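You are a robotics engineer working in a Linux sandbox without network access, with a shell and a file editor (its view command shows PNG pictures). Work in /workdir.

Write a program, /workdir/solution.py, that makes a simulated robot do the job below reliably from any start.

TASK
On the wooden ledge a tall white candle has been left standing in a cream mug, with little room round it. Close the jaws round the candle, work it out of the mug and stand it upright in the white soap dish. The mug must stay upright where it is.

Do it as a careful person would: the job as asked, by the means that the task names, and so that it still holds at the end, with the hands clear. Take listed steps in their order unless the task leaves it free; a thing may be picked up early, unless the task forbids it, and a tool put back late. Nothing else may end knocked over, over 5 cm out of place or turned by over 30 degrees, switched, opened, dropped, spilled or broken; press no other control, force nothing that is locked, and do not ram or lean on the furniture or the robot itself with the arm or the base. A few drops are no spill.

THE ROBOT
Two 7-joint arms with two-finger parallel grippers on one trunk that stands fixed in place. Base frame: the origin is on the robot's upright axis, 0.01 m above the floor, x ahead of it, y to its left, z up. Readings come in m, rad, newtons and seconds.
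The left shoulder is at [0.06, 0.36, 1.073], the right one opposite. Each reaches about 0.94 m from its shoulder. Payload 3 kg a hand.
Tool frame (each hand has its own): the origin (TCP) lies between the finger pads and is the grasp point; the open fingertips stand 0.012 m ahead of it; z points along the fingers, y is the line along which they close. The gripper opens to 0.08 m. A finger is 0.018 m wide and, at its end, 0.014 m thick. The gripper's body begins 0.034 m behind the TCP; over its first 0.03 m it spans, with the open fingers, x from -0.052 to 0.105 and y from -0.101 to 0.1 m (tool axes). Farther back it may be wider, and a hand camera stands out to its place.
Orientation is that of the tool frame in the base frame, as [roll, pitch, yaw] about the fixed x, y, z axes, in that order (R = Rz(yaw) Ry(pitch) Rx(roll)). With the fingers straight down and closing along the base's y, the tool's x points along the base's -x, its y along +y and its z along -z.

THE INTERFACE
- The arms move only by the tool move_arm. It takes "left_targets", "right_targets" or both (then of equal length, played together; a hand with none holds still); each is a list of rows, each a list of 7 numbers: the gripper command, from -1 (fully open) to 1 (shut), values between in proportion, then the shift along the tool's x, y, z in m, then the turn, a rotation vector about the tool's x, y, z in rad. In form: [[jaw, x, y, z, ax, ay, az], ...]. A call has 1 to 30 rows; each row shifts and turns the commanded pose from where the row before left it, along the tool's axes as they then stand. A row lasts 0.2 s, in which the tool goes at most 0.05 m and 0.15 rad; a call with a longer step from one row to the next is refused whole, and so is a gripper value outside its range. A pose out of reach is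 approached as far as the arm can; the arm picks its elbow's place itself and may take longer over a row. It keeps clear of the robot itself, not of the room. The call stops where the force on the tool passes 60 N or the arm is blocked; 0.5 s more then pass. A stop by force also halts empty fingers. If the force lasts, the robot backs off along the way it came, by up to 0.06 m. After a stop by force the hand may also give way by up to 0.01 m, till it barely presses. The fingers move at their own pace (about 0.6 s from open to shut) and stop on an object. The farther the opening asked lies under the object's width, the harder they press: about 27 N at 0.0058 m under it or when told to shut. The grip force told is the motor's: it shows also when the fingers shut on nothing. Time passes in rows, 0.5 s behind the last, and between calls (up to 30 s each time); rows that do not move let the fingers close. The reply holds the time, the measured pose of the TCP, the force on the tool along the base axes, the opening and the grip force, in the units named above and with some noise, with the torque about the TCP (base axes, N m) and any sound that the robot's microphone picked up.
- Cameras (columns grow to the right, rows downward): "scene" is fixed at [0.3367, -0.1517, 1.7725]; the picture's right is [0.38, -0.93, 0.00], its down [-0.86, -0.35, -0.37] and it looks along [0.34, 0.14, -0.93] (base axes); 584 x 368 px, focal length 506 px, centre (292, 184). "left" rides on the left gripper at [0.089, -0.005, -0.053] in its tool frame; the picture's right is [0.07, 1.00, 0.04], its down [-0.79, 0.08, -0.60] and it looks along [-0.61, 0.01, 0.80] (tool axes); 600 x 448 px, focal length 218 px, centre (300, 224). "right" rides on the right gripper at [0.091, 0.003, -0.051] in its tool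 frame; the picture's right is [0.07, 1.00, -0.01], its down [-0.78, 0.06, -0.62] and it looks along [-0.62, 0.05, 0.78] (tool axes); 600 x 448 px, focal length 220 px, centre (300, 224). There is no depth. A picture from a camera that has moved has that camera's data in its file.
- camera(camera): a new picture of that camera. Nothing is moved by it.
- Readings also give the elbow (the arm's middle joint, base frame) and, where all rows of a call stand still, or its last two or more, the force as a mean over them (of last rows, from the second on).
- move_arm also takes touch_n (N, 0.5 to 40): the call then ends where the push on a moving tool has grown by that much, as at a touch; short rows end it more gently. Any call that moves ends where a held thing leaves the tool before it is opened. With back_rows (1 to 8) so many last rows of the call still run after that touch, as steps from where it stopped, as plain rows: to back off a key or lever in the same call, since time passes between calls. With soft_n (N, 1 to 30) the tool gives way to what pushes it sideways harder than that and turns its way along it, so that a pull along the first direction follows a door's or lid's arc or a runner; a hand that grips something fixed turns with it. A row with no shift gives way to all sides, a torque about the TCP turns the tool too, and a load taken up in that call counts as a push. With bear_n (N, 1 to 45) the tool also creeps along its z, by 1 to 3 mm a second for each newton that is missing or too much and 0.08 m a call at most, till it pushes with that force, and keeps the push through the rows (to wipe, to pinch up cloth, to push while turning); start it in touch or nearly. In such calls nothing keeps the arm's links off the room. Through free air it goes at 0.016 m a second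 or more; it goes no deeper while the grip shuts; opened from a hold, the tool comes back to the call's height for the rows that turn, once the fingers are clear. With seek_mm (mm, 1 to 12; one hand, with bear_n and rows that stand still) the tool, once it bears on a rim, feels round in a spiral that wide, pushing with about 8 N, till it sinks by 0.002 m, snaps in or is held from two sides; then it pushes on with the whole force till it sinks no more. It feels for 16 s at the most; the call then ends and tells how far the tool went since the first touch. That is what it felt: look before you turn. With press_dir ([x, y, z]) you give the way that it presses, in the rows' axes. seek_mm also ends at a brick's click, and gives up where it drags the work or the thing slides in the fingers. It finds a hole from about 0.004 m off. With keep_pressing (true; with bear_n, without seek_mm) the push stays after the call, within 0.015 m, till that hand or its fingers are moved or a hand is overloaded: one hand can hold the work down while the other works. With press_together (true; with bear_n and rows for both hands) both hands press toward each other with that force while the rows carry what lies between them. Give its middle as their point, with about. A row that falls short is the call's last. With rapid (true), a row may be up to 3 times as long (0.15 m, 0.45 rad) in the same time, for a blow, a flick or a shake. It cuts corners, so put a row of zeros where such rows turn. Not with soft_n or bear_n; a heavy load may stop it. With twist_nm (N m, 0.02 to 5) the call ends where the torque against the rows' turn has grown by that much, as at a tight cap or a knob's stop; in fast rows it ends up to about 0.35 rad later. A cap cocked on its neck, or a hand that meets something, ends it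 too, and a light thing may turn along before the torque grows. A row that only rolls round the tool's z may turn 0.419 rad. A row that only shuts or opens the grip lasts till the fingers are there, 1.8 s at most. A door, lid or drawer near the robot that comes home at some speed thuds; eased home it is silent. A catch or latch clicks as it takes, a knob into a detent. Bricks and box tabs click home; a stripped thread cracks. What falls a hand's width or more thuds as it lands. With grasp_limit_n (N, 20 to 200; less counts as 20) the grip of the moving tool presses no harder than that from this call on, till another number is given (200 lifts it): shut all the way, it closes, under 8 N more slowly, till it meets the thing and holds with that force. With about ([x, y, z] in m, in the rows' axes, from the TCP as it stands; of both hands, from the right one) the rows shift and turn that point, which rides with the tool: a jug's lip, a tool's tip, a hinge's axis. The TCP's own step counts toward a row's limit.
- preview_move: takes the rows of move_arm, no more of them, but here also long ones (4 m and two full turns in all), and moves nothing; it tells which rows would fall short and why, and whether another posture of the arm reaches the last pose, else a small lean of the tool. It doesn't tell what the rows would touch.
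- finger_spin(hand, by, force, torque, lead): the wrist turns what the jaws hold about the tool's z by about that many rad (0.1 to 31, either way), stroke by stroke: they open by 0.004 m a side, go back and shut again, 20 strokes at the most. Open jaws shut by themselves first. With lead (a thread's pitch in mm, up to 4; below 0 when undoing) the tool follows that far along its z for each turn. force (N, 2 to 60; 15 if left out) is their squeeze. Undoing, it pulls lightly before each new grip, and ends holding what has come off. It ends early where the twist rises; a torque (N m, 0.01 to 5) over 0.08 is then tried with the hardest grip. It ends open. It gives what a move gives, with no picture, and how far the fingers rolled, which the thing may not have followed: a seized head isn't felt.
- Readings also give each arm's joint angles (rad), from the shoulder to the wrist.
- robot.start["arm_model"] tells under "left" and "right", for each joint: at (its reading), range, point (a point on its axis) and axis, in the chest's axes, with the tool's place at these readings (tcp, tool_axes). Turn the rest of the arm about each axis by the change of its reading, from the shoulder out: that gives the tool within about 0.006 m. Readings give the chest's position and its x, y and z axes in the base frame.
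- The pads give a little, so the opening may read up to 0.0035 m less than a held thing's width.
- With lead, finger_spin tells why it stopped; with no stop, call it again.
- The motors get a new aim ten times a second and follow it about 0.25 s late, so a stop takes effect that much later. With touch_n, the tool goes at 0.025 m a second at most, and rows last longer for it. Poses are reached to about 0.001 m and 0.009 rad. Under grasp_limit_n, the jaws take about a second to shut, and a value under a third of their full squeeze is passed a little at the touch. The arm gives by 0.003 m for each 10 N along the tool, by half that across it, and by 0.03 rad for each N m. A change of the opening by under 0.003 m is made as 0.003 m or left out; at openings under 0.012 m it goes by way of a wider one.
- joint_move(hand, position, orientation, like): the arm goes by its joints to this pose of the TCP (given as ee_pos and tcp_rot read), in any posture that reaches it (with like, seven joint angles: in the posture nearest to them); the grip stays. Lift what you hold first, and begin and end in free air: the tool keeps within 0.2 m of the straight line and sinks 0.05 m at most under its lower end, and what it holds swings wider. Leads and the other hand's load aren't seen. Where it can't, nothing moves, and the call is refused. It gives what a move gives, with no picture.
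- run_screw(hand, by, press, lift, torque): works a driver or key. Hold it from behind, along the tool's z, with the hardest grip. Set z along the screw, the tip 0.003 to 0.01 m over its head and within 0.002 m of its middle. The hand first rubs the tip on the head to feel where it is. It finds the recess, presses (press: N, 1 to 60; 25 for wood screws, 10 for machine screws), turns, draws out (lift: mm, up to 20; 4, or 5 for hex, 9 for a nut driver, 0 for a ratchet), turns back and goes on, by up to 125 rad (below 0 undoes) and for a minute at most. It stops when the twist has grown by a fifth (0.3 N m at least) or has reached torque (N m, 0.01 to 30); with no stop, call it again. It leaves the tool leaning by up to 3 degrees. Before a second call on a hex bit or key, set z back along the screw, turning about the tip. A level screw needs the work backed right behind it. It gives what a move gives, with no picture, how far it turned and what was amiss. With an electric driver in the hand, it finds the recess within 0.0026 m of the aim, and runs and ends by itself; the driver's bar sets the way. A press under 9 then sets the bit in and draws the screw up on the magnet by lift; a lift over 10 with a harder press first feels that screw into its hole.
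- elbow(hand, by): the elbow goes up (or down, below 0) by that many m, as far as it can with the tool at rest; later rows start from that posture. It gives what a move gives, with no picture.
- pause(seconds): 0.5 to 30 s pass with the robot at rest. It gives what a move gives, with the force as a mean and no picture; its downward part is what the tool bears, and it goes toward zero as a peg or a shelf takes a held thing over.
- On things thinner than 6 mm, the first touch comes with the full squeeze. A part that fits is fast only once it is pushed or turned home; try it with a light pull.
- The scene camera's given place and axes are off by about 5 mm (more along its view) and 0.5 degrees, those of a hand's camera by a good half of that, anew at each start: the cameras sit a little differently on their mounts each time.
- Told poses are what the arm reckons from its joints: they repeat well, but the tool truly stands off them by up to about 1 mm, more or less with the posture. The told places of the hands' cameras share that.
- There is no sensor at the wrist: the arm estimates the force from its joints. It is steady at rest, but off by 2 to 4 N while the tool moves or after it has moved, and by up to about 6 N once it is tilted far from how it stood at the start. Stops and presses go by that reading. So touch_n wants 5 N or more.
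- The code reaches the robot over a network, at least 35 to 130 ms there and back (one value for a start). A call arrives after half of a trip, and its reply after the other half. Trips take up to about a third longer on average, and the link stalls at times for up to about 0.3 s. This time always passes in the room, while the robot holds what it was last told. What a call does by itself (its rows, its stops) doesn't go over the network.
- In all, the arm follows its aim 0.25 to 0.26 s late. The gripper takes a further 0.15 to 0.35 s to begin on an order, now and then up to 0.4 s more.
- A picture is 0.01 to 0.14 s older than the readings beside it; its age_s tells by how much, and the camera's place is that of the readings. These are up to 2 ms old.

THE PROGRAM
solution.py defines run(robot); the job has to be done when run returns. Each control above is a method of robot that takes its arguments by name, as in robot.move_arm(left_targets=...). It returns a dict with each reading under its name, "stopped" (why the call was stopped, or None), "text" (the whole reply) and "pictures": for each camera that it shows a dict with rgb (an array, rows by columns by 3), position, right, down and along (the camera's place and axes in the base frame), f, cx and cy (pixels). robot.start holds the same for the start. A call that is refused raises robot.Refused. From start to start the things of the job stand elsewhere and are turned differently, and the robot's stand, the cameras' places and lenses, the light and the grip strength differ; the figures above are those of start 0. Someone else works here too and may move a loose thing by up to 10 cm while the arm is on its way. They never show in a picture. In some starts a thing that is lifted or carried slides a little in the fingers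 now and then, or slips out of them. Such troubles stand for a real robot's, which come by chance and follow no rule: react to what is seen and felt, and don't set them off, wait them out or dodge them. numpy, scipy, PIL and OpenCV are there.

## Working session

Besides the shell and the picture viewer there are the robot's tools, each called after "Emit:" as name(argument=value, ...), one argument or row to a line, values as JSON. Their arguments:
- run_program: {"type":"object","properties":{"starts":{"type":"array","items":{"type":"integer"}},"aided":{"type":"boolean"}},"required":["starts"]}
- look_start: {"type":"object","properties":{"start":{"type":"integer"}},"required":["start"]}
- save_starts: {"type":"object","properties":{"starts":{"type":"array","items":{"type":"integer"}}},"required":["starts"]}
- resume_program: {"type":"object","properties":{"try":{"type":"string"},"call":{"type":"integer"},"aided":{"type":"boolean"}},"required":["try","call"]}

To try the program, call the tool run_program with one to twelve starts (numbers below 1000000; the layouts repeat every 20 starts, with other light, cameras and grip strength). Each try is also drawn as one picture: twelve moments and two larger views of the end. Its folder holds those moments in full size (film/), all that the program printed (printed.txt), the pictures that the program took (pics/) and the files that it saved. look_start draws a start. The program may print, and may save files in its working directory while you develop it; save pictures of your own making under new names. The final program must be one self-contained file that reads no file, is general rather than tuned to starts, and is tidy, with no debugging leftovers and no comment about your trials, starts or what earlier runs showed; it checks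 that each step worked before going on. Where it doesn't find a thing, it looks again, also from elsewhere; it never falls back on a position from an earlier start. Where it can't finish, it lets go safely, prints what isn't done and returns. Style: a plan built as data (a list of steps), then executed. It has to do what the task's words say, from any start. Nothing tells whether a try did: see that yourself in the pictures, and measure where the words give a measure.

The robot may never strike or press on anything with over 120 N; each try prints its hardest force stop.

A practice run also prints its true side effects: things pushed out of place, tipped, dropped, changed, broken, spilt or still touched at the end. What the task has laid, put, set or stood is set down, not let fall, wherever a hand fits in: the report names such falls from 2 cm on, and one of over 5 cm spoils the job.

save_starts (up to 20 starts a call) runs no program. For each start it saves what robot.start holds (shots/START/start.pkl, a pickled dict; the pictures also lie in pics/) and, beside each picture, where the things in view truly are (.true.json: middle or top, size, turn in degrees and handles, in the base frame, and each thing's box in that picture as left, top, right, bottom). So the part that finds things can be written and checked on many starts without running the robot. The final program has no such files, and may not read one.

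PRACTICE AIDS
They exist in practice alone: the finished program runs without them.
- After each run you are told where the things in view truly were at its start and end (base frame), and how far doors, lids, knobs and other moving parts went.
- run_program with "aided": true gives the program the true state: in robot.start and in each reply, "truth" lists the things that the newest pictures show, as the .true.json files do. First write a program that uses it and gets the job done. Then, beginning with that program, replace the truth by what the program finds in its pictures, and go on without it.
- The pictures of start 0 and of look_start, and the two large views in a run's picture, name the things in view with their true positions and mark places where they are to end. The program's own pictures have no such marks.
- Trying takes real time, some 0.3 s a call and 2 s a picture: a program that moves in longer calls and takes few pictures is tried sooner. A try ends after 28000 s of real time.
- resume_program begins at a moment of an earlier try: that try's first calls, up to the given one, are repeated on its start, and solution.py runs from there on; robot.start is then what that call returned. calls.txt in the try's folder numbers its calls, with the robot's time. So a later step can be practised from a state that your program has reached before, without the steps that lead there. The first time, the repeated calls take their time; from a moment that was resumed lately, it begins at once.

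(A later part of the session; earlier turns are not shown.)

View /workdir/runs/012_start203/film.png

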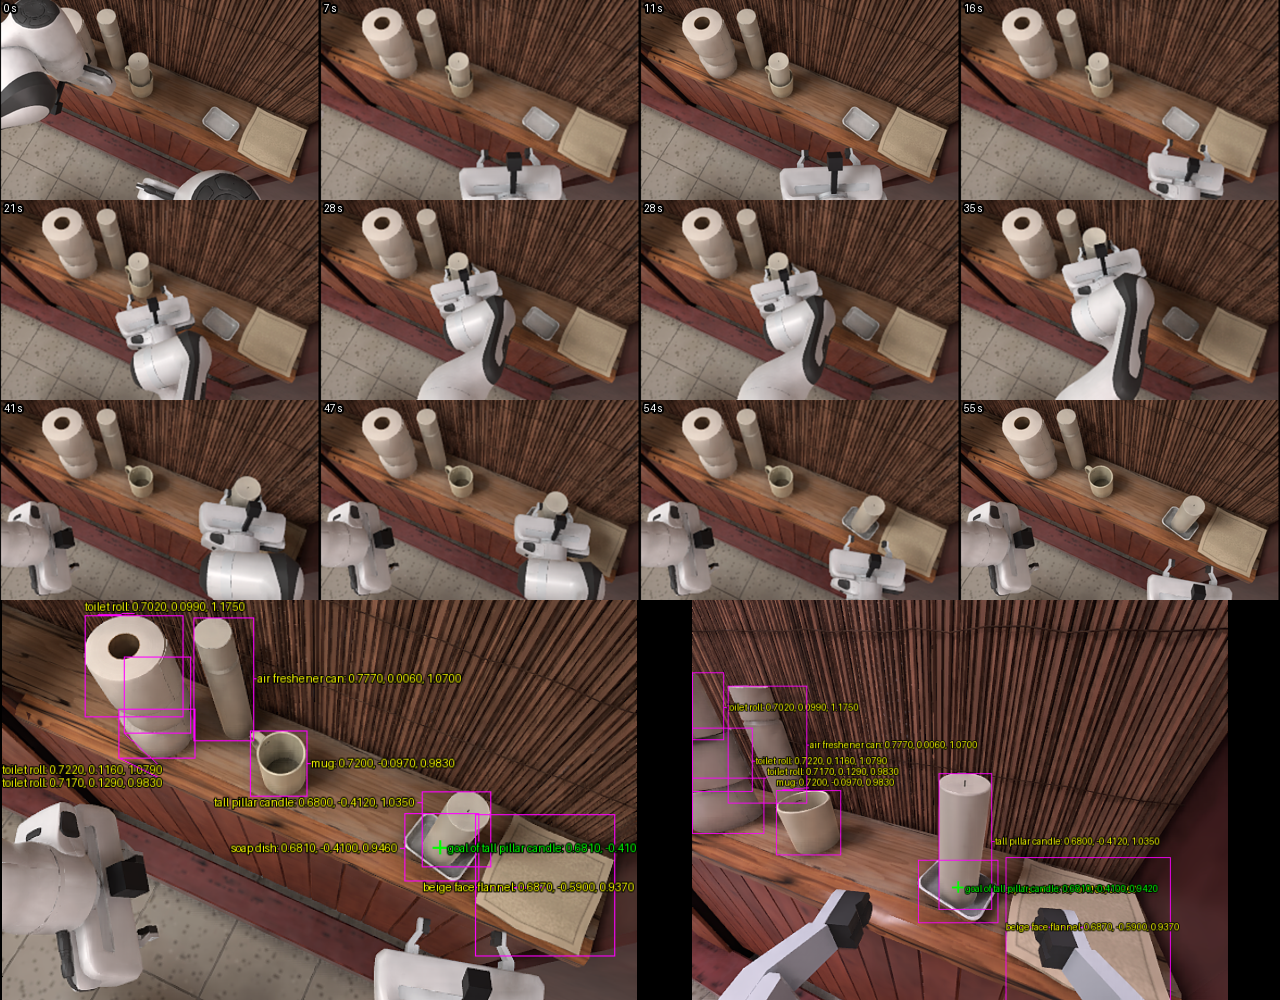

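Emit:
run_program(
  starts=[210,211,212,213,214,215,216,217,218,219],
)

```text
start 210: the program ran to its end; ended at 50 s after 46 calls; force stops 0; side effects: none; picture: runs/013_start210/film.png
truly, at the start (base frame, m): tall pillar candle middle [0.682, -0.161, 1.039], turned 11.0 degrees; soap dish middle [0.666, -0.356, 0.948], turned 129.0 degrees; mug middle [0.678, -0.143, 0.985], turned 101.0 degrees; toilet roll middle [0.64, 0.078, 1.169], turned -117.0 degrees; toilet roll middle [0.665, 0.074, 1.076], turned -67.0 degrees; air freshener can middle [0.758, -0.015, 1.071], turned 57.0 degrees; toilet roll middle [0.671, 0.086, 0.983], turned -107.0 degrees; beige face flannel middle [0.61, -0.653, 0.94], its own corners [[0.683, -0.758, 0.94], [0.716, -0.584, 0.94], [0.541, -0.551, 0.94], [0.509, -0.724, 0.94]], 100% lying open
truly, at the end (base frame, m): tall pillar candle middle [0.667, -0.356, 1.036], turned -6.0 degrees; soap dish middle [0.667, -0.355, 0.948], turned 129.0 degrees; mug middle [0.678, -0.143, 0.985], turned 101.0 degrees; toilet roll middle [0.64, 0.078, 1.169], turned -117.0 degrees; toilet roll middle [0.665, 0.074, 1.076], turned -67.0 degrees; beige face flannel middle [0.61, -0.653, 0.94], its own corners [[0.683, -0.758, 0.94], [0.716, -0.584, 0.94], [0.541, -0.551, 0.94], [0.509, -0.724, 0.94]], 100% lying open; toilet roll middle [0.671, 0.086, 0.983], turned -107.0 degrees; air freshener can middle [0.758, -0.015, 1.071], turned 57.0 degrees
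The candle stands upright in the soap dish.

start 211: the program ran to its end; ended at 53 s after 46 calls; force stops 0; side effects: none; picture: runs/013_start211/film.png
truly, at the start (base frame, m): tall pillar candle middle [0.72, 0.159, 1.03], turned 3.0 degrees; soap dish middle [0.712, -0.209, 0.935], turned -39.0 degrees; mug middle [0.719, 0.178, 0.973], turned 93.0 degrees; toilet roll middle [0.601, 0.378, 1.153], turned -116.0 degrees; toilet roll middle [0.627, 0.375, 1.061], turned -66.0 degrees; air freshener can middle [0.753, 0.325, 1.063], turned 67.0 degrees; toilet roll middle [0.632, 0.387, 0.969], turned -106.0 degrees; beige face flannel middle [0.777, -0.466, 0.926], its own corners [[0.872, -0.552, 0.926], [0.863, -0.375, 0.926], [0.686, -0.383, 0.926], [0.695, -0.56, 0.926]], 100% lying open
truly, at the end (base frame, m): tall pillar candle middle [0.713, -0.209, 1.027], turned -22.0 degrees; soap dish middle [0.712, -0.209, 0.935], turned -39.0 degrees; mug middle [0.719, 0.178, 0.973], turned 93.0 degrees; toilet roll middle [0.601, 0.378, 1.153], turned -116.0 degrees; toilet roll middle [0.627, 0.375, 1.061], turned -66.0 degrees; beige face flannel middle [0.777, -0.466, 0.926], its own corners [[0.872, -0.552, 0.926], [0.863, -0.375, 0.926], [0.686, -0.383, 0.926], [0.695, -0.56, 0.926]], 100% lying open; toilet roll middle [0.632, 0.387, 0.969], turned -106.0 degrees; air freshener can middle [0.753, 0.325, 1.063], turned 67.0 degrees
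The candle stands upright in the soap dish.

start 212: the program ran to its end; ended at 49 s after 46 calls; force stops 0; side effects: none; picture: runs/013_start212/film.png
truly, at the start (base frame, m): tall pillar candle middle [0.674, -0.03, 1.028], turned 8.0 degrees; soap dish middle [0.692, -0.191, 0.935], turned 22.0 degrees; mug middle [0.671, -0.012, 0.972], turned 98.0 degrees; toilet roll middle [0.608, 0.125, 1.166], turned -99.0 degrees; toilet roll middle [0.634, 0.129, 1.069], turned -49.0 degrees; air freshener can middle [0.737, 0.143, 1.059], turned 95.0 degrees; toilet roll middle [0.636, 0.143, 0.972], turned -89.0 degrees; white hand towel middle [0.546, 0.551, 1.311], its own corners [[0.478, 0.544, 1.15], [0.497, 0.536, 0.98], [0.563, 0.644, 1.299], [0.55, 0.547, 1.689]], 10% lying open
truly, at the end (base frame, m): tall pillar candle middle [0.694, -0.192, 1.025], turned -6.0 degrees; soap dish middle [0.693, -0.192, 0.935], turned 22.0 degrees; mug middle [0.672, -0.014, 0.972], turned 98.0 degrees; toilet roll middle [0.608, 0.125, 1.166], turned -99.0 degrees; toilet roll middle [0.634, 0.129, 1.069], turned -49.0 degrees; toilet roll middle [0.636, 0.143, 0.972], turned -89.0 degrees; air freshener can middle [0.737, 0.143, 1.059], turned 95.0 degrees; beige face flannel middle [0.679, -0.54, 0.927], its own corners [[0.766, -0.635, 0.927], [0.774, -0.458, 0.927], [0.597, -0.448, 0.927], [0.589, -0.625, 0.927]], 100% lying open; white hand towel middle [0.546, 0.551, 1.311], its own corners [[0.478, 0.544, 1.15], [0.497, 0.536, 0.98], [0.563, 0.644, 1.299], [0.55, 0.547, 1.689]], 10% lying open
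The candle stands upright in the soap dish.

start 213: the program ran to its end; ended at 56 s after 46 calls; force stops 0; side effects: none; picture: runs/013_start213/film.png
truly, at the start (base frame, m): tall pillar candle middle [0.708, -0.13, 1.031], turned -13.0 degrees; soap dish middle [0.709, -0.382, 0.936], turned -174.0 degrees; mug middle [0.712, -0.112, 0.974], turned 77.0 degrees; toilet roll middle [0.699, 0.107, 1.162], turned -21.0 degrees; toilet roll middle [0.7, 0.133, 1.067], turned 29.0 degrees; air freshener can middle [0.781, 0.002, 1.066], turned 91.0 degrees; toilet roll middle [0.687, 0.138, 0.972], turned -11.0 degrees; beige face flannel middle [0.681, -0.623, 0.928], its own corners [[0.76, -0.724, 0.928], [0.782, -0.548, 0.928], [0.606, -0.525, 0.928], [0.584, -0.7, 0.928]], 100% lying open
truly, at the end (base frame, m): tall pillar candle middle [0.709, -0.382, 1.028], turned -34.0 degrees; soap dish middle [0.709, -0.382, 0.936], turned -174.0 degrees; mug middle [0.712, -0.112, 0.974], turned 77.0 degrees; beige face flannel middle [0.681, -0.623, 0.928], its own corners [[0.76, -0.724, 0.928], [0.782, -0.548, 0.928], [0.606, -0.525, 0.928], [0.584, -0.7, 0.928]], 100% lying open; toilet roll middle [0.699, 0.107, 1.162], turned -21.0 degrees; toilet roll middle [0.7, 0.133, 1.067], turned 29.0 degrees; toilet roll middle [0.687, 0.138, 0.972], turned -11.0 degrees; air freshener can middle [0.781, 0.002, 1.066], turned 91.0 degrees
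The candle stands upright in the soap dish.

start 214: the program ran to its end; ended at 71 s after 63 calls; force stops 0; side effects: none; picture: runs/013_start214/film.png
truly, at the start (base frame, m): tall pillar candle middle [0.705, 0.015, 1.027], turned 8.0 degrees; soap dish middle [0.694, -0.134, 0.94], turned -22.0 degrees; mug middle [0.702, 0.032, 0.975], turned 98.0 degrees; toilet roll middle [0.624, 0.214, 1.171], turned -73.0 degrees; toilet roll middle [0.645, 0.23, 1.075], turned -23.0 degrees; toilet roll middle [0.641, 0.243, 0.978], turned -63.0 degrees; air freshener can middle [0.732, 0.153, 1.066], turned 50.0 degrees
truly, at the end (base frame, m): tall pillar candle middle [0.695, -0.135, 1.024], turned -9.0 degrees; soap dish middle [0.694, -0.134, 0.94], turned -22.0 degrees; mug middle [0.703, 0.032, 0.975], turned 98.0 degrees; toilet roll middle [0.624, 0.214, 1.171], turned -73.0 degrees; toilet roll middle [0.645, 0.23, 1.075], turned -23.0 degrees; toilet roll middle [0.641, 0.243, 0.978], turned -63.0 degrees; air freshener can middle [0.732, 0.153, 1.066], turned 50.0 degrees; beige face flannel middle [0.702, -0.565, 0.932], its own corners [[0.789, -0.659, 0.933], [0.797, -0.482, 0.933], [0.619, -0.473, 0.933], [0.611, -0.65, 0.933]], 100% lying open; white hand towel middle [0.567, 0.526, 1.317], its own corners [[0.499, 0.518, 1.155], [0.518, 0.511, 0.986], [0.584, 0.619, 1.304], [0.571, 0.522, 1.694]], 10% lying open
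Could not work the candle out of the mug: the candle has slid too far in the jaws.
The candle stands upright in the soap dish.

start 215: the program ran to its end; ended at 50 s after 46 calls; force stops 0; side effects: none; picture: runs/013_start215/film.png
truly, at the start (base frame, m): tall pillar candle middle [0.665, 0.015, 1.023], turned 5.0 degrees; soap dish middle [0.639, -0.121, 0.935], turned 124.0 degrees; mug middle [0.664, 0.032, 0.971], turned 95.0 degrees; toilet roll middle [0.611, 0.237, 1.15], turned -79.0 degrees; toilet roll middle [0.633, 0.249, 1.06], turned -29.0 degrees; air freshener can middle [0.707, 0.143, 1.064], turned 45.0 degrees; toilet roll middle [0.63, 0.262, 0.97], turned -69.0 degrees; beige face flannel middle [0.717, -0.464, 0.928], its own corners [[0.81, -0.553, 0.928], [0.807, -0.376, 0.928], [0.629, -0.378, 0.928], [0.633, -0.555, 0.928]], 100% lying open
truly, at the end (base frame, m): tall pillar candle middle [0.638, -0.121, 1.02], turned -7.0 degrees; soap dish middle [0.639, -0.121, 0.935], turned 124.0 degrees; mug middle [0.664, 0.032, 0.971], turned 95.0 degrees; toilet roll middle [0.611, 0.237, 1.15], turned -79.0 degrees; toilet roll middle [0.633, 0.249, 1.06], turned -29.0 degrees; toilet roll middle [0.63, 0.262, 0.97], turned -69.0 degrees; air freshener can middle [0.707, 0.143, 1.064], turned 45.0 degrees; beige face flannel middle [0.717, -0.464, 0.928], its own corners [[0.81, -0.553, 0.928], [0.807, -0.376, 0.928], [0.629, -0.378, 0.928], [0.633, -0.555, 0.928]], 100% lying open
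The candle stands upright in the soap dish.

start 216: the program ran to its end; ended at 51 s after 46 calls; force stops 0; side effects: none; picture: runs/013_start216/film.png
truly, at the start (base frame, m): tall pillar candle middle [0.752, -0.104, 1.022], turned -8.0 degrees; soap dish middle [0.731, -0.208, 0.935], turned -15.0 degrees; mug middle [0.754, -0.088, 0.97], turned 82.0 degrees; toilet roll middle [0.704, 0.051, 1.164], turned -81.0 degrees; toilet roll middle [0.727, 0.063, 1.068], turned -31.0 degrees; toilet roll middle [0.725, 0.077, 0.973], turned -71.0 degrees; air freshener can middle [0.825, 0.011, 1.066], turned 27.0 degrees; beige face flannel middle [0.719, -0.618, 0.928], its own corners [[0.798, -0.719, 0.928], [0.82, -0.544, 0.928], [0.644, -0.52, 0.928], [0.622, -0.696, 0.928]], 100% lying open; white hand towel middle [0.672, 0.479, 1.312], its own corners [[0.603, 0.478, 1.151], [0.622, 0.469, 0.981], [0.696, 0.571, 1.3], [0.676, 0.475, 1.69]], 10% lying open
truly, at the end (base frame, m): tall pillar candle middle [0.732, -0.209, 1.019], turned -15.0 degrees; soap dish middle [0.732, -0.209, 0.935], turned -15.0 degrees; mug middle [0.754, -0.088, 0.97], turned 82.0 degrees; toilet roll middle [0.704, 0.051, 1.164], turned -81.0 degrees; toilet roll middle [0.727, 0.063, 1.068], turned -31.0 degrees; toilet roll middle [0.725, 0.077, 0.973], turned -71.0 degrees; air freshener can middle [0.825, 0.011, 1.066], turned 27.0 degrees; beige face flannel middle [0.719, -0.618, 0.928], its own corners [[0.798, -0.719, 0.928], [0.82, -0.544, 0.928], [0.644, -0.52, 0.928], [0.622, -0.696, 0.928]], 100% lying open
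The candle stands upright in the soap dish.

start 217: the program ran to its end; ended at 50 s after 46 calls; force stops 0; side effects: none; picture: runs/013_start217/film.png
truly, at the start (base frame, m): tall pillar candle middle [0.662, 0.02, 1.031], turned 14.0 degrees; soap dish middle [0.673, -0.297, 0.941], turned -171.0 degrees; mug middle [0.657, 0.037, 0.977], turned 104.0 degrees; toilet roll middle [0.602, 0.244, 1.16], turned -104.0 degrees; air freshener can middle [0.692, 0.161, 1.07], turned 56.0 degrees; toilet roll middle [0.628, 0.246, 1.068], turned -54.0 degrees; beige face flannel middle [0.704, -0.482, 0.933], its own corners [[0.797, -0.571, 0.933], [0.794, -0.394, 0.933], [0.616, -0.397, 0.933], [0.62, -0.573, 0.933]], 100% lying open; toilet roll middle [0.631, 0.259, 0.976], turned -94.0 degrees
truly, at the end (base frame, m): tall pillar candle middle [0.673, -0.298, 1.028], turned -12.0 degrees; soap dish middle [0.674, -0.297, 0.941], turned -172.0 degrees; mug middle [0.657, 0.037, 0.977], turned 104.0 degrees; toilet roll middle [0.602, 0.244, 1.16], turned -104.0 degrees; beige face flannel middle [0.704, -0.482, 0.933], its own corners [[0.797, -0.571, 0.933], [0.794, -0.394, 0.933], [0.616, -0.397, 0.933], [0.62, -0.573, 0.933]], 100% lying open; toilet roll middle [0.628, 0.246, 1.068], turned -54.0 degrees; air freshener can middle [0.692, 0.161, 1.07], turned 56.0 degrees; toilet roll middle [0.631, 0.259, 0.976], turned -94.0 degrees
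The candle stands upright in the soap dish.

start 218: the program ran to its end; ended at 50 s after 46 calls; force stops 0; side effects: none; picture: runs/013_start218/film.png
truly, at the start (base frame, m): tall pillar candle middle [0.713, -0.057, 1.026], turned 17.0 degrees; soap dish middle [0.633, -0.318, 0.937], turned 101.0 degrees; mug middle [0.708, -0.04, 0.973], turned 107.0 degrees; toilet roll middle [0.708, 0.163, 1.152], turned -86.0 degrees; toilet roll middle [0.731, 0.173, 1.062], turned -36.0 degrees; air freshener can middle [0.774, 0.074, 1.069], turned 59.0 degrees; toilet roll middle [0.73, 0.186, 0.972], turned -76.0 degrees
truly, at the end (base frame, m): tall pillar candle middle [0.633, -0.318, 1.023], turned -3.0 degrees; soap dish middle [0.633, -0.318, 0.937], turned 101.0 degrees; mug middle [0.708, -0.04, 0.973], turned 107.0 degrees; toilet roll middle [0.708, 0.163, 1.152], turned -86.0 degrees; beige face flannel middle [0.682, -0.573, 0.929], its own corners [[0.764, -0.672, 0.93], [0.782, -0.496, 0.93], [0.605, -0.477, 0.93], [0.588, -0.653, 0.93]], 100% lying open; toilet roll middle [0.731, 0.173, 1.062], turned -36.0 degrees; air freshener can middle [0.774, 0.074, 1.069], turned 59.0 degrees; toilet roll middle [0.73, 0.186, 0.972], turned -76.0 degrees
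The candle stands upright in the soap dish.

start 219: the program ran to its end; ended at 52 s after 46 calls; force stops 0; side effects: none; picture: runs/013_start219/film.png
truly, at the start (base frame, m): tall pillar candle middle [0.702, 0.078, 1.03], turned 2.0 degrees; soap dish middle [0.665, -0.207, 0.932], turned 69.0 degrees; mug middle [0.701, 0.097, 0.972], turned 92.0 degrees; toilet roll middle [0.649, 0.284, 1.164], turned -84.0 degrees; toilet roll middle [0.674, 0.296, 1.066], turned -34.0 degrees; air freshener can middle [0.773, 0.247, 1.064], turned 63.0 degrees; toilet roll middle [0.672, 0.31, 0.969], turned -74.0 degrees
truly, at the end (base frame, m): tall pillar candle middle [0.666, -0.206, 1.027], turned -15.0 degrees; soap dish middle [0.666, -0.207, 0.932], turned 69.0 degrees; mug middle [0.701, 0.097, 0.972], turned 92.0 degrees; toilet roll middle [0.649, 0.284, 1.164], turned -84.0 degrees; toilet roll middle [0.674, 0.296, 1.066], turned -34.0 degrees; toilet roll middle [0.672, 0.31, 0.969], turned -74.0 degrees; air freshener can middle [0.773, 0.247, 1.064], turned 63.0 degrees; beige face flannel middle [0.743, -0.568, 0.923], its own corners [[0.832, -0.661, 0.923], [0.835, -0.483, 0.923], [0.658, -0.479, 0.923], [0.655, -0.656, 0.923]], 100% lying open; white hand towel middle [0.58, 0.518, 1.307], its own corners [[0.511, 0.509, 1.146], [0.531, 0.502, 0.977], [0.594, 0.611, 1.295], [0.584, 0.514, 1.685]], 10% lying open
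The candle stands upright in the soap dish.
```

View /workdir/runs/013_start214/film.png

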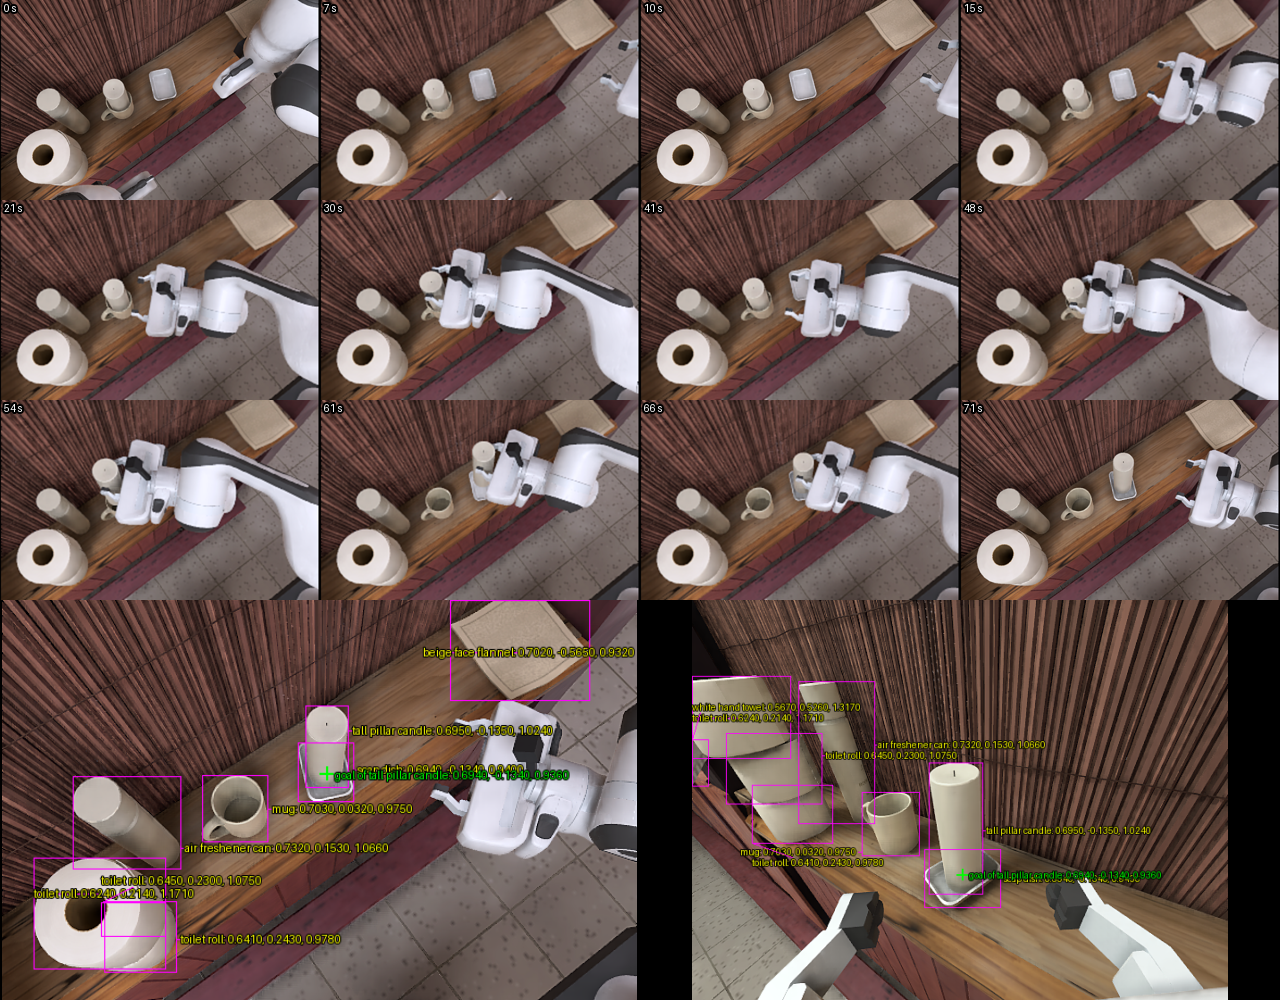

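Emit:
run_program(
  starts=[48121,90372,133716,271803,314159,402230,577215,618034,707107,801348,866025,999331],
)

```text
start 48121: the program ran to its end; ended at 55 s after 46 calls; force stops 0; side effects: none; picture: runs/014_start48121/film.png
truly, at the start (base frame, m): tall pillar candle middle [0.708, 0.073, 1.039], turned -3.0 degrees; soap dish middle [0.705, -0.298, 0.946], turned 26.0 degrees; mug middle [0.709, 0.091, 0.983], turned 87.0 degrees; toilet roll middle [0.658, 0.223, 1.174], turned -57.0 degrees; toilet roll middle [0.674, 0.244, 1.079], turned -7.0 degrees; toilet roll middle [0.666, 0.255, 0.983], turned -47.0 degrees; air freshener can middle [0.778, 0.242, 1.07], turned 62.0 degrees; beige face flannel middle [0.732, -0.505, 0.938], its own corners [[0.82, -0.599, 0.938], [0.826, -0.422, 0.938], [0.649, -0.414, 0.938], [0.642, -0.591, 0.938]], 100% lying open
truly, at the end (base frame, m): tall pillar candle middle [0.706, -0.299, 1.036], turned -31.0 degrees; soap dish middle [0.706, -0.299, 0.946], turned 26.0 degrees; mug middle [0.709, 0.091, 0.983], turned 87.0 degrees; toilet roll middle [0.658, 0.223, 1.174], turned -57.0 degrees; beige face flannel middle [0.732, -0.505, 0.938], its own corners [[0.82, -0.599, 0.938], [0.826, -0.422, 0.938], [0.649, -0.414, 0.938], [0.642, -0.591, 0.938]], 100% lying open; toilet roll middle [0.674, 0.244, 1.079], turned -7.0 degrees; toilet roll middle [0.666, 0.255, 0.983], turned -47.0 degrees; air freshener can middle [0.778, 0.242, 1.07], turned 62.0 degrees
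The candle stands upright in the soap dish.

start 90372: the program ran to its end; ended at 66 s after 63 calls; force stops 0; side effects: none; picture: runs/014_start90372/film.png
truly, at the start (base frame, m): tall pillar candle middle [0.674, -0.03, 1.028], turned 8.0 degrees; soap dish middle [0.692, -0.191, 0.935], turned 22.0 degrees; mug middle [0.671, -0.012, 0.972], turned 98.0 degrees; toilet roll middle [0.608, 0.125, 1.166], turned -99.0 degrees; toilet roll middle [0.634, 0.129, 1.069], turned -49.0 degrees; toilet roll middle [0.636, 0.143, 0.972], turned -89.0 degrees; air freshener can middle [0.737, 0.143, 1.059], turned 95.0 degrees
truly, at the end (base frame, m): tall pillar candle middle [0.694, -0.191, 1.025], turned -13.0 degrees; soap dish middle [0.693, -0.191, 0.935], turned 22.0 degrees; mug middle [0.671, -0.013, 0.972], turned 98.0 degrees; toilet roll middle [0.608, 0.125, 1.166], turned -99.0 degrees; toilet roll middle [0.634, 0.129, 1.069], turned -49.0 degrees; toilet roll middle [0.636, 0.143, 0.972], turned -89.0 degrees; air freshener can middle [0.737, 0.143, 1.059], turned 95.0 degrees; beige face flannel middle [0.679, -0.54, 0.927], its own corners [[0.766, -0.635, 0.927], [0.774, -0.458, 0.927], [0.597, -0.448, 0.927], [0.589, -0.625, 0.927]], 100% lying open
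Could not work the candle out of the mug: the candle has slid too far in the jaws.
The candle stands upright in the soap dish.

start 133716: the program ran to its end; ended at 131 s after 116 calls; force stops 0; side effects: none; picture: runs/014_start133716/film.png
truly, at the start (base frame, m): tall pillar candle middle [0.752, -0.104, 1.022], turned -8.0 degrees; soap dish middle [0.732, -0.208, 0.935], turned -15.0 degrees; mug middle [0.754, -0.087, 0.97], turned 82.0 degrees; toilet roll middle [0.704, 0.051, 1.164], turned -81.0 degrees; toilet roll middle [0.727, 0.063, 1.068], turned -31.0 degrees; toilet roll middle [0.725, 0.077, 0.973], turned -71.0 degrees; air freshener can middle [0.825, 0.011, 1.066], turned 27.0 degrees; white hand towel middle [0.672, 0.48, 1.312], its own corners [[0.603, 0.478, 1.151], [0.622, 0.469, 0.981], [0.696, 0.571, 1.3], [0.676, 0.476, 1.69]], 10% lying open
truly, at the end (base frame, m): tall pillar candle middle [0.732, -0.207, 1.019], turned -16.0 degrees; soap dish middle [0.732, -0.208, 0.935], turned -15.0 degrees; mug middle [0.754, -0.084, 0.97], turned 84.0 degrees; toilet roll middle [0.704, 0.051, 1.164], turned -81.0 degrees; toilet roll middle [0.727, 0.063, 1.068], turned -31.0 degrees; toilet roll middle [0.725, 0.077, 0.973], turned -71.0 degrees; air freshener can middle [0.825, 0.011, 1.066], turned 27.0 degrees; beige face flannel middle [0.719, -0.618, 0.928], its own corners [[0.798, -0.719, 0.928], [0.82, -0.543, 0.928], [0.644, -0.52, 0.928], [0.622, -0.696, 0.928]], 100% lying open
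Could not work the candle out of the mug: stopped in row 3 (right hand): the held thing left the tool; the commanded pose is now the measured one.
Could not work the candle out of the mug: the candle has slid too far in the jaws.
Could not work the candle out of the mug: stopped in row 4 (right hand): the held thing left the tool; the commanded pose is now the measured one.
The candle stands upright in the soap dish.

start 271803: the program ran to its end; ended at 56 s after 46 calls; force stops 0; side effects: none; picture: runs/014_start271803/film.png
truly, at the start (base frame, m): tall pillar candle middle [0.713, -0.113, 1.038], turned -23.0 degrees; soap dish middle [0.68, -0.412, 0.946], turned 72.0 degrees; mug middle [0.72, -0.097, 0.983], turned 67.0 degrees; toilet roll middle [0.702, 0.099, 1.175], turned -69.0 degrees; toilet roll middle [0.722, 0.116, 1.079], turned -19.0 degrees; air freshener can middle [0.777, 0.006, 1.07], turned 110.0 degrees; toilet roll middle [0.717, 0.129, 0.983], turned -59.0 degrees
truly, at the end (base frame, m): tall pillar candle middle [0.681, -0.412, 1.035], turned -48.0 degrees; soap dish middle [0.681, -0.412, 0.946], turned 72.0 degrees; mug middle [0.72, -0.097, 0.983], turned 67.0 degrees; beige face flannel middle [0.688, -0.59, 0.937], its own corners [[0.766, -0.692, 0.938], [0.789, -0.516, 0.938], [0.614, -0.492, 0.938], [0.59, -0.667, 0.938]], 100% lying open; toilet roll middle [0.702, 0.099, 1.175], turned -69.0 degrees; toilet roll middle [0.722, 0.116, 1.079], turned -19.0 degrees; air freshener can middle [0.777, 0.006, 1.07], turned 110.0 degrees; toilet roll middle [0.717, 0.129, 0.983], turned -59.0 degrees
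The candle stands upright in the soap dish.

start 314159: the program ran to its end; ended at 52 s after 46 calls; force stops 0; side effects: none; picture: runs/014_start314159/film.png
truly, at the start (base frame, m): tall pillar candle middle [0.702, 0.078, 1.03], turned 2.0 degrees; soap dish middle [0.665, -0.207, 0.932], turned 69.0 degrees; mug middle [0.701, 0.097, 0.972], turned 92.0 degrees; toilet roll middle [0.649, 0.284, 1.164], turned -84.0 degrees; toilet roll middle [0.674, 0.296, 1.066], turned -34.0 degrees; air freshener can middle [0.773, 0.247, 1.064], turned 63.0 degrees; toilet roll middle [0.672, 0.31, 0.969], turned -74.0 degrees; white hand towel middle [0.58, 0.518, 1.307], its own corners [[0.511, 0.509, 1.146], [0.531, 0.502, 0.977], [0.594, 0.611, 1.295], [0.584, 0.514, 1.685]], 10% lying open; beige face flannel middle [0.743, -0.568, 0.923], its own corners [[0.832, -0.661, 0.923], [0.835, -0.483, 0.923], [0.658, -0.479, 0.923], [0.655, -0.656, 0.923]], 100% lying open
truly, at the end (base frame, m): tall pillar candle middle [0.665, -0.206, 1.027], turned -18.0 degrees; soap dish middle [0.665, -0.207, 0.932], turned 69.0 degrees; mug middle [0.701, 0.097, 0.972], turned 92.0 degrees; toilet roll middle [0.649, 0.284, 1.164], turned -84.0 degrees; toilet roll middle [0.674, 0.296, 1.066], turned -34.0 degrees; toilet roll middle [0.672, 0.31, 0.969], turned -74.0 degrees; air freshener can middle [0.773, 0.247, 1.064], turned 63.0 degrees; beige face flannel middle [0.743, -0.568, 0.923], its own corners [[0.832, -0.661, 0.923], [0.835, -0.483, 0.923], [0.658, -0.479, 0.923], [0.655, -0.656, 0.923]], 100% lying open; white hand towel middle [0.58, 0.518, 1.307], its own corners [[0.511, 0.509, 1.146], [0.531, 0.502, 0.977], [0.594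, 0.611, 1.295], [0.584, 0.514, 1.685]], 10% lying open
The candle stands upright in the soap dish.

start 402230: the program ran to its end; ended at 50 s after 46 calls; force stops 0; side effects: none; picture: runs/014_start402230/film.png
truly, at the start (base frame, m): tall pillar candle middle [0.682, -0.161, 1.039], turned 11.0 degrees; soap dish middle [0.666, -0.356, 0.948], turned 129.0 degrees; mug middle [0.678, -0.143, 0.985], turned 101.0 degrees; toilet roll middle [0.64, 0.078, 1.169], turned -117.0 degrees; toilet roll middle [0.665, 0.074, 1.076], turned -67.0 degrees; air freshener can middle [0.758, -0.015, 1.071], turned 57.0 degrees; toilet roll middle [0.671, 0.086, 0.983], turned -107.0 degrees
truly, at the end (base frame, m): tall pillar candle middle [0.666, -0.356, 1.036], turned -6.0 degrees; soap dish middle [0.666, -0.356, 0.948], turned 129.0 degrees; mug middle [0.678, -0.143, 0.985], turned 101.0 degrees; toilet roll middle [0.64, 0.078, 1.169], turned -117.0 degrees; toilet roll middle [0.665, 0.074, 1.076], turned -67.0 degrees; beige face flannel middle [0.61, -0.653, 0.94], its own corners [[0.683, -0.758, 0.94], [0.716, -0.584, 0.94], [0.541, -0.551, 0.94], [0.509, -0.724, 0.94]], 100% lying open; toilet roll middle [0.671, 0.086, 0.983], turned -107.0 degrees; air freshener can middle [0.758, -0.015, 1.071], turned 57.0 degrees
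The candle stands upright in the soap dish.

start 577215: the program ran to its end; ended at 50 s after 46 calls; force stops 0; side effects: none; picture: runs/014_start577215/film.png
truly, at the start (base frame, m): tall pillar candle middle [0.665, 0.015, 1.023], turned 5.0 degrees; soap dish middle [0.639, -0.121, 0.935], turned 124.0 degrees; mug middle [0.664, 0.032, 0.971], turned 95.0 degrees; toilet roll middle [0.611, 0.237, 1.15], turned -79.0 degrees; toilet roll middle [0.633, 0.249, 1.06], turned -29.0 degrees; air freshener can middle [0.707, 0.143, 1.064], turned 45.0 degrees; toilet roll middle [0.63, 0.262, 0.97], turned -69.0 degrees; beige face flannel middle [0.717, -0.464, 0.928], its own corners [[0.81, -0.553, 0.928], [0.807, -0.376, 0.928], [0.629, -0.378, 0.928], [0.633, -0.555, 0.928]], 100% lying open
truly, at the end (base frame, m): tall pillar candle middle [0.64, -0.121, 1.02], turned -5.0 degrees; soap dish middle [0.64, -0.121, 0.935], turned 124.0 degrees; mug middle [0.664, 0.032, 0.971], turned 95.0 degrees; toilet roll middle [0.611, 0.237, 1.15], turned -79.0 degrees; toilet roll middle [0.633, 0.249, 1.06], turned -29.0 degrees; toilet roll middle [0.63, 0.262, 0.97], turned -69.0 degrees; air freshener can middle [0.707, 0.143, 1.064], turned 45.0 degrees; beige face flannel middle [0.717, -0.464, 0.928], its own corners [[0.81, -0.553, 0.928], [0.807, -0.376, 0.928], [0.629, -0.378, 0.928], [0.633, -0.555, 0.928]], 100% lying open
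The candle stands upright in the soap dish.

start 618034: the program ran to its end; ended at 49 s after 46 calls; force stops 0; side effects: none; picture: runs/014_start618034/film.png
truly, at the start (base frame, m): tall pillar candle middle [0.705, 0.015, 1.027], turned 8.0 degrees; soap dish middle [0.694, -0.134, 0.94], turned -22.0 degrees; mug middle [0.702, 0.032, 0.975], turned 98.0 degrees; toilet roll middle [0.624, 0.214, 1.171], turned -73.0 degrees; toilet roll middle [0.645, 0.23, 1.075], turned -23.0 degrees; toilet roll middle [0.641, 0.243, 0.978], turned -63.0 degrees; air freshener can middle [0.732, 0.153, 1.066], turned 50.0 degrees; white hand towel middle [0.567, 0.526, 1.317], its own corners [[0.499, 0.519, 1.155], [0.518, 0.511, 0.986], [0.584, 0.619, 1.304], [0.571, 0.522, 1.694]], 10% lying open; beige face flannel middle [0.702, -0.565, 0.932], its own corners [[0.789, -0.659, 0.933], [0.797, -0.482, 0.933], [0.619, -0.473, 0.933], [0.611, -0.65, 0.933]], 100% lying open
truly, at the end (base frame, m): tall pillar candle middle [0.695, -0.134, 1.024], turned -2.0 degrees; soap dish middle [0.694, -0.134, 0.94], turned -22.0 degrees; mug middle [0.701, 0.033, 0.975], turned 98.0 degrees; toilet roll middle [0.624, 0.214, 1.171], turned -73.0 degrees; toilet roll middle [0.645, 0.23, 1.075], turned -23.0 degrees; toilet roll middle [0.641, 0.243, 0.978], turned -63.0 degrees; air freshener can middle [0.732, 0.153, 1.066], turned 50.0 degrees; beige face flannel middle [0.702, -0.565, 0.932], its own corners [[0.789, -0.659, 0.933], [0.797, -0.482, 0.933], [0.619, -0.473, 0.933], [0.611, -0.65, 0.933]], 100% lying open; white hand towel middle [0.567, 0.526, 1.317], its own corners [[0.499, 0.519, 1.155], [0.518, 0.511, 0.986], [0.584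, 0.619, 1.304], [0.571, 0.522, 1.694]], 10% lying open
The candle stands upright in the soap dish.

start 707107: the program ran to its end; ended at 54 s after 46 calls; force stops 0; side effects: none; picture: runs/014_start707107/film.png
truly, at the start (base frame, m): tall pillar candle middle [0.725, -0.015, 1.035], turned 6.0 degrees; soap dish middle [0.697, -0.328, 0.949], turned 87.0 degrees; mug middle [0.723, 0.002, 0.984], turned 96.0 degrees; toilet roll middle [0.702, 0.199, 1.166], turned -113.0 degrees; toilet roll middle [0.728, 0.197, 1.075], turned -63.0 degrees; air freshener can middle [0.786, 0.088, 1.079], turned 17.0 degrees; toilet roll middle [0.733, 0.209, 0.984], turned -103.0 degrees; white hand towel middle [0.634, 0.496, 1.326], its own corners [[0.565, 0.493, 1.164], [0.584, 0.485, 0.995], [0.657, 0.587, 1.313], [0.637, 0.492, 1.703]], 10% lying open
truly, at the end (base frame, m): tall pillar candle middle [0.697, -0.328, 1.032], turned -19.0 degrees; soap dish middle [0.697, -0.328, 0.949], turned 87.0 degrees; mug middle [0.723, 0.002, 0.984], turned 96.0 degrees; beige face flannel middle [0.689, -0.601, 0.942], its own corners [[0.768, -0.702, 0.942], [0.789, -0.526, 0.942], [0.613, -0.504, 0.942], [0.592, -0.68, 0.942]], 100% lying open; toilet roll middle [0.702, 0.199, 1.166], turned -113.0 degrees; toilet roll middle [0.728, 0.197, 1.075], turned -63.0 degrees; air freshener can middle [0.786, 0.088, 1.079], turned 17.0 degrees; toilet roll middle [0.733, 0.209, 0.984], turned -103.0 degrees
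The candle stands upright in the soap dish.

start 801348: the program ran to its end; ended at 53 s after 46 calls; force stops 0; side effects: none; picture: runs/014_start801348/film.png
truly, at the start (base frame, m): tall pillar candle middle [0.757, -0.027, 1.036], turned 13.0 degrees; soap dish middle [0.687, -0.234, 0.948], turned 60.0 degrees; mug middle [0.753, -0.01, 0.984], turned 103.0 degrees; toilet roll middle [0.7, 0.232, 1.172], turned -126.0 degrees; toilet roll middle [0.725, 0.225, 1.078], turned -76.0 degrees; air freshener can middle [0.81, 0.107, 1.082], turned 66.0 degrees; toilet roll middle [0.733, 0.236, 0.985], turned -116.0 degrees; white hand towel middle [0.678, 0.488, 1.325], its own corners [[0.609, 0.489, 1.163], [0.627, 0.479, 0.994], [0.706, 0.578, 1.312], [0.682, 0.484, 1.702]], 10% lying open
truly, at the end (base frame, m): tall pillar candle middle [0.687, -0.235, 1.033], turned -1.0 degrees; soap dish middle [0.687, -0.234, 0.948], turned 60.0 degrees; mug middle [0.754, -0.01, 0.984], turned 103.0 degrees; toilet roll middle [0.7, 0.232, 1.172], turned -126.0 degrees; toilet roll middle [0.725, 0.225, 1.078], turned -76.0 degrees; beige face flannel middle [0.678, -0.611, 0.941], its own corners [[0.753, -0.715, 0.941], [0.783, -0.541, 0.941], [0.608, -0.51, 0.941], [0.578, -0.684, 0.941]], 100% lying open; toilet roll middle [0.733, 0.236, 0.985], turned -116.0 degrees; air freshener can middle [0.81, 0.107, 1.082], turned 66.0 degrees
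The candle stands upright in the soap dish.

start 866025: the program ran to its end; ended at 52 s after 46 calls; force stops 0; side effects: none; picture: runs/014_start866025/film.png
truly, at the start (base frame, m): tall pillar candle middle [0.709, 0.094, 1.031], turned -8.0 degrees; soap dish middle [0.712, -0.065, 0.946], turned -75.0 degrees; mug middle [0.711, 0.111, 0.98], turned 82.0 degrees; toilet roll middle [0.614, 0.323, 1.17], turned -118.0 degrees; toilet roll middle [0.639, 0.319, 1.076], turned -68.0 degrees; air freshener can middle [0.758, 0.228, 1.078], turned 25.0 degrees; toilet roll middle [0.646, 0.331, 0.982], turned -108.0 degrees
truly, at the end (base frame, m): tall pillar candle middle [0.713, -0.065, 1.028], turned -19.0 degrees; soap dish middle [0.713, -0.064, 0.946], turned -75.0 degrees; mug middle [0.711, 0.111, 0.98], turned 82.0 degrees; toilet roll middle [0.614, 0.323, 1.17], turned -118.0 degrees; toilet roll middle [0.639, 0.319, 1.076], turned -68.0 degrees; toilet roll middle [0.646, 0.331, 0.982], turned -108.0 degrees; air freshener can middle [0.758, 0.228, 1.078], turned 25.0 degrees; beige face flannel middle [0.721, -0.51, 0.938], its own corners [[0.81, -0.603, 0.938], [0.814, -0.426, 0.938], [0.637, -0.42, 0.938], [0.633, -0.597, 0.938]], 100% lying open
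The candle stands upright in the soap dish.

start 999331: the program ran to its end; ended at 57 s after 46 calls; force stops 0; side effects: none; picture: runs/014_start999331/film.png
truly, at the start (base frame, m): tall pillar candle middle [0.72, 0.159, 1.03], turned 3.0 degrees; soap dish middle [0.712, -0.209, 0.935], turned -39.0 degrees; mug middle [0.719, 0.178, 0.973], turned 93.0 degrees; toilet roll middle [0.601, 0.378, 1.153], turned -116.0 degrees; air freshener can middle [0.753, 0.325, 1.063], turned 67.0 degrees; toilet roll middle [0.627, 0.375, 1.061], turned -66.0 degrees; toilet roll middle [0.632, 0.387, 0.969], turned -106.0 degrees; white hand towel middle [0.539, 0.606, 1.31], its own corners [[0.472, 0.593, 1.149], [0.491, 0.587, 0.98], [0.547, 0.7, 1.298], [0.543, 0.603, 1.688]], 10% lying open
truly, at the end (base frame, m): tall pillar candle middle [0.712, -0.209, 1.027], turned -22.0 degrees; soap dish middle [0.712, -0.209, 0.935], turned -39.0 degrees; mug middle [0.719, 0.178, 0.973], turned 93.0 degrees; toilet roll middle [0.601, 0.378, 1.153], turned -116.0 degrees; toilet roll middle [0.627, 0.375, 1.061], turned -66.0 degrees; beige face flannel middle [0.777, -0.466, 0.926], its own corners [[0.872, -0.552, 0.926], [0.863, -0.375, 0.926], [0.686, -0.383, 0.926], [0.695, -0.56, 0.926]], 100% lying open; toilet roll middle [0.632, 0.387, 0.969], turned -106.0 degrees; air freshener can middle [0.753, 0.325, 1.063], turned 67.0 degrees
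The candle stands upright in the soap dish.
```

View /workdir/runs/014_start133716/film.png

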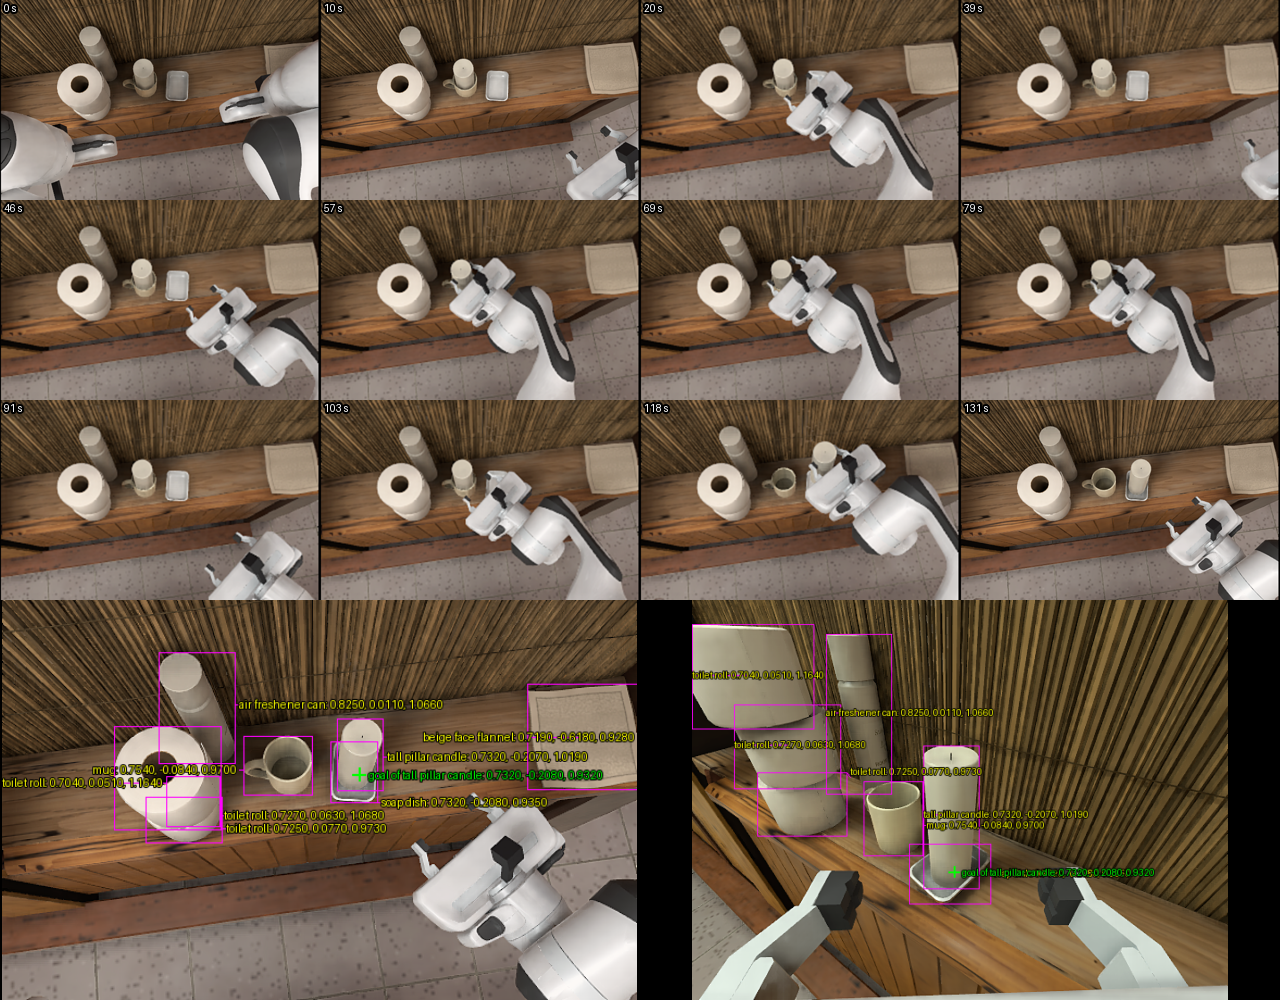

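```bash
cd /workdir && diff <(grep -v '^ *#DBG ' dev/sol.py) solution.py && echo same; grep -n -i "dbg\|truth\|open(\|pickle\|note(" solution.py; grep -n "#" solution.py | cut -c1-130; wc -l solution.py; cat runs/01[234]_*/printed.txt | sort | uniq -c
```

```text
same
19:# ------------------------------------------------------------------ the things
20:# Usual sizes in metres. Each thing's own size and place are measured in the pictures.
28:# A thing is eight numbers: its foot, its lean, its turn, and its width and height over the usual.
68:# Round things are described with their x axis towards the camera.
109:# ---------------------------------------------------------------------- seeing
111:SHIFT_REACH = 0.13      # how far round its last place a thing is looked for
112:EDGE_WEIGHT = 0.15      # neighbouring edge points share most of their error
113:GOOD_FIT = 0.5          # share of an outline that has to lie on edges
114:BETTER_FIT = 0.15       # by how much a new place has to fit better than the last one
115:# About how far each camera sits shifted and turned from where it is told to be.
138:        # Wood and bamboo are dark in blue; wax, china and paper are bright in it.
422:# ---------------------------------------------------------------------- moving
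424:BRISK, STEADY, CREEP = 0.03, 0.02, 0.003    # way per row
427:WRIST_BEND = 0.28       # a level hand has to point this far inward of the line from its shoulder
514:# --------------------------------------------------------------------- the job
515:# Free places before the ledge to look from: the left hand's position and heading, then the right's.
520:# From where the left hand watches the dish: how far to its side, and how high above it.
523:# From where the right hand looks at a point: how far short of it, how high above it, and its pitch.
527:# Shifts across the dish to try, one after the other, when the candle's foot meets the rim.
530:GRIP_OVER_RIM = 0.055   # keeps the body of the hand above the mug
531:GRIP_SHORT = 0.005      # keeps the candle off the palm
532:SHORTEST_HOLD = 0.025   # least length of candle above the grip to carry it away with
534:CLEARANCE = 0.03        # of the candle's foot over the mug's rim while it is carried
535:LAST_LOOK = 0.045       # of the foot over the dish's rim while all of the rim still shows
536:HOVER = 0.008           # of the foot over the dish's rim where it begins to creep
537:SEATED = 0.003          # how near to a floor the foot has to be to stand on it
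538:UPRIGHT = 0.04          # greatest lean of a candle that stands flat
539:MOVED = 0.006           # a thing found this far from its last place has been moved
550:        self.held_at = None     # while the candle is held: the hand's pose that the belief refers to
551:        self.home = None        # and where its foot can be stood back
741:# -------------------------------------------------------------------- the plan
742:# holds: whether the step begins with the candle in the jaws.
743:# retry: the steps to go on from after its setbacks, taken in turn.
799 solution.py
      1 Could not work the candle out of the mug: stopped in row 3 (right hand): the held thing left the tool; the commanded pose is now the measured one.
      1 Could not work the candle out of the mug: stopped in row 4 (right hand): the held thing left the tool; the commanded pose is now the measured one.
      3 Could not work the candle out of the mug: the candle has slid too far in the jaws.
     32 The candle stands upright in the soap dish.
```

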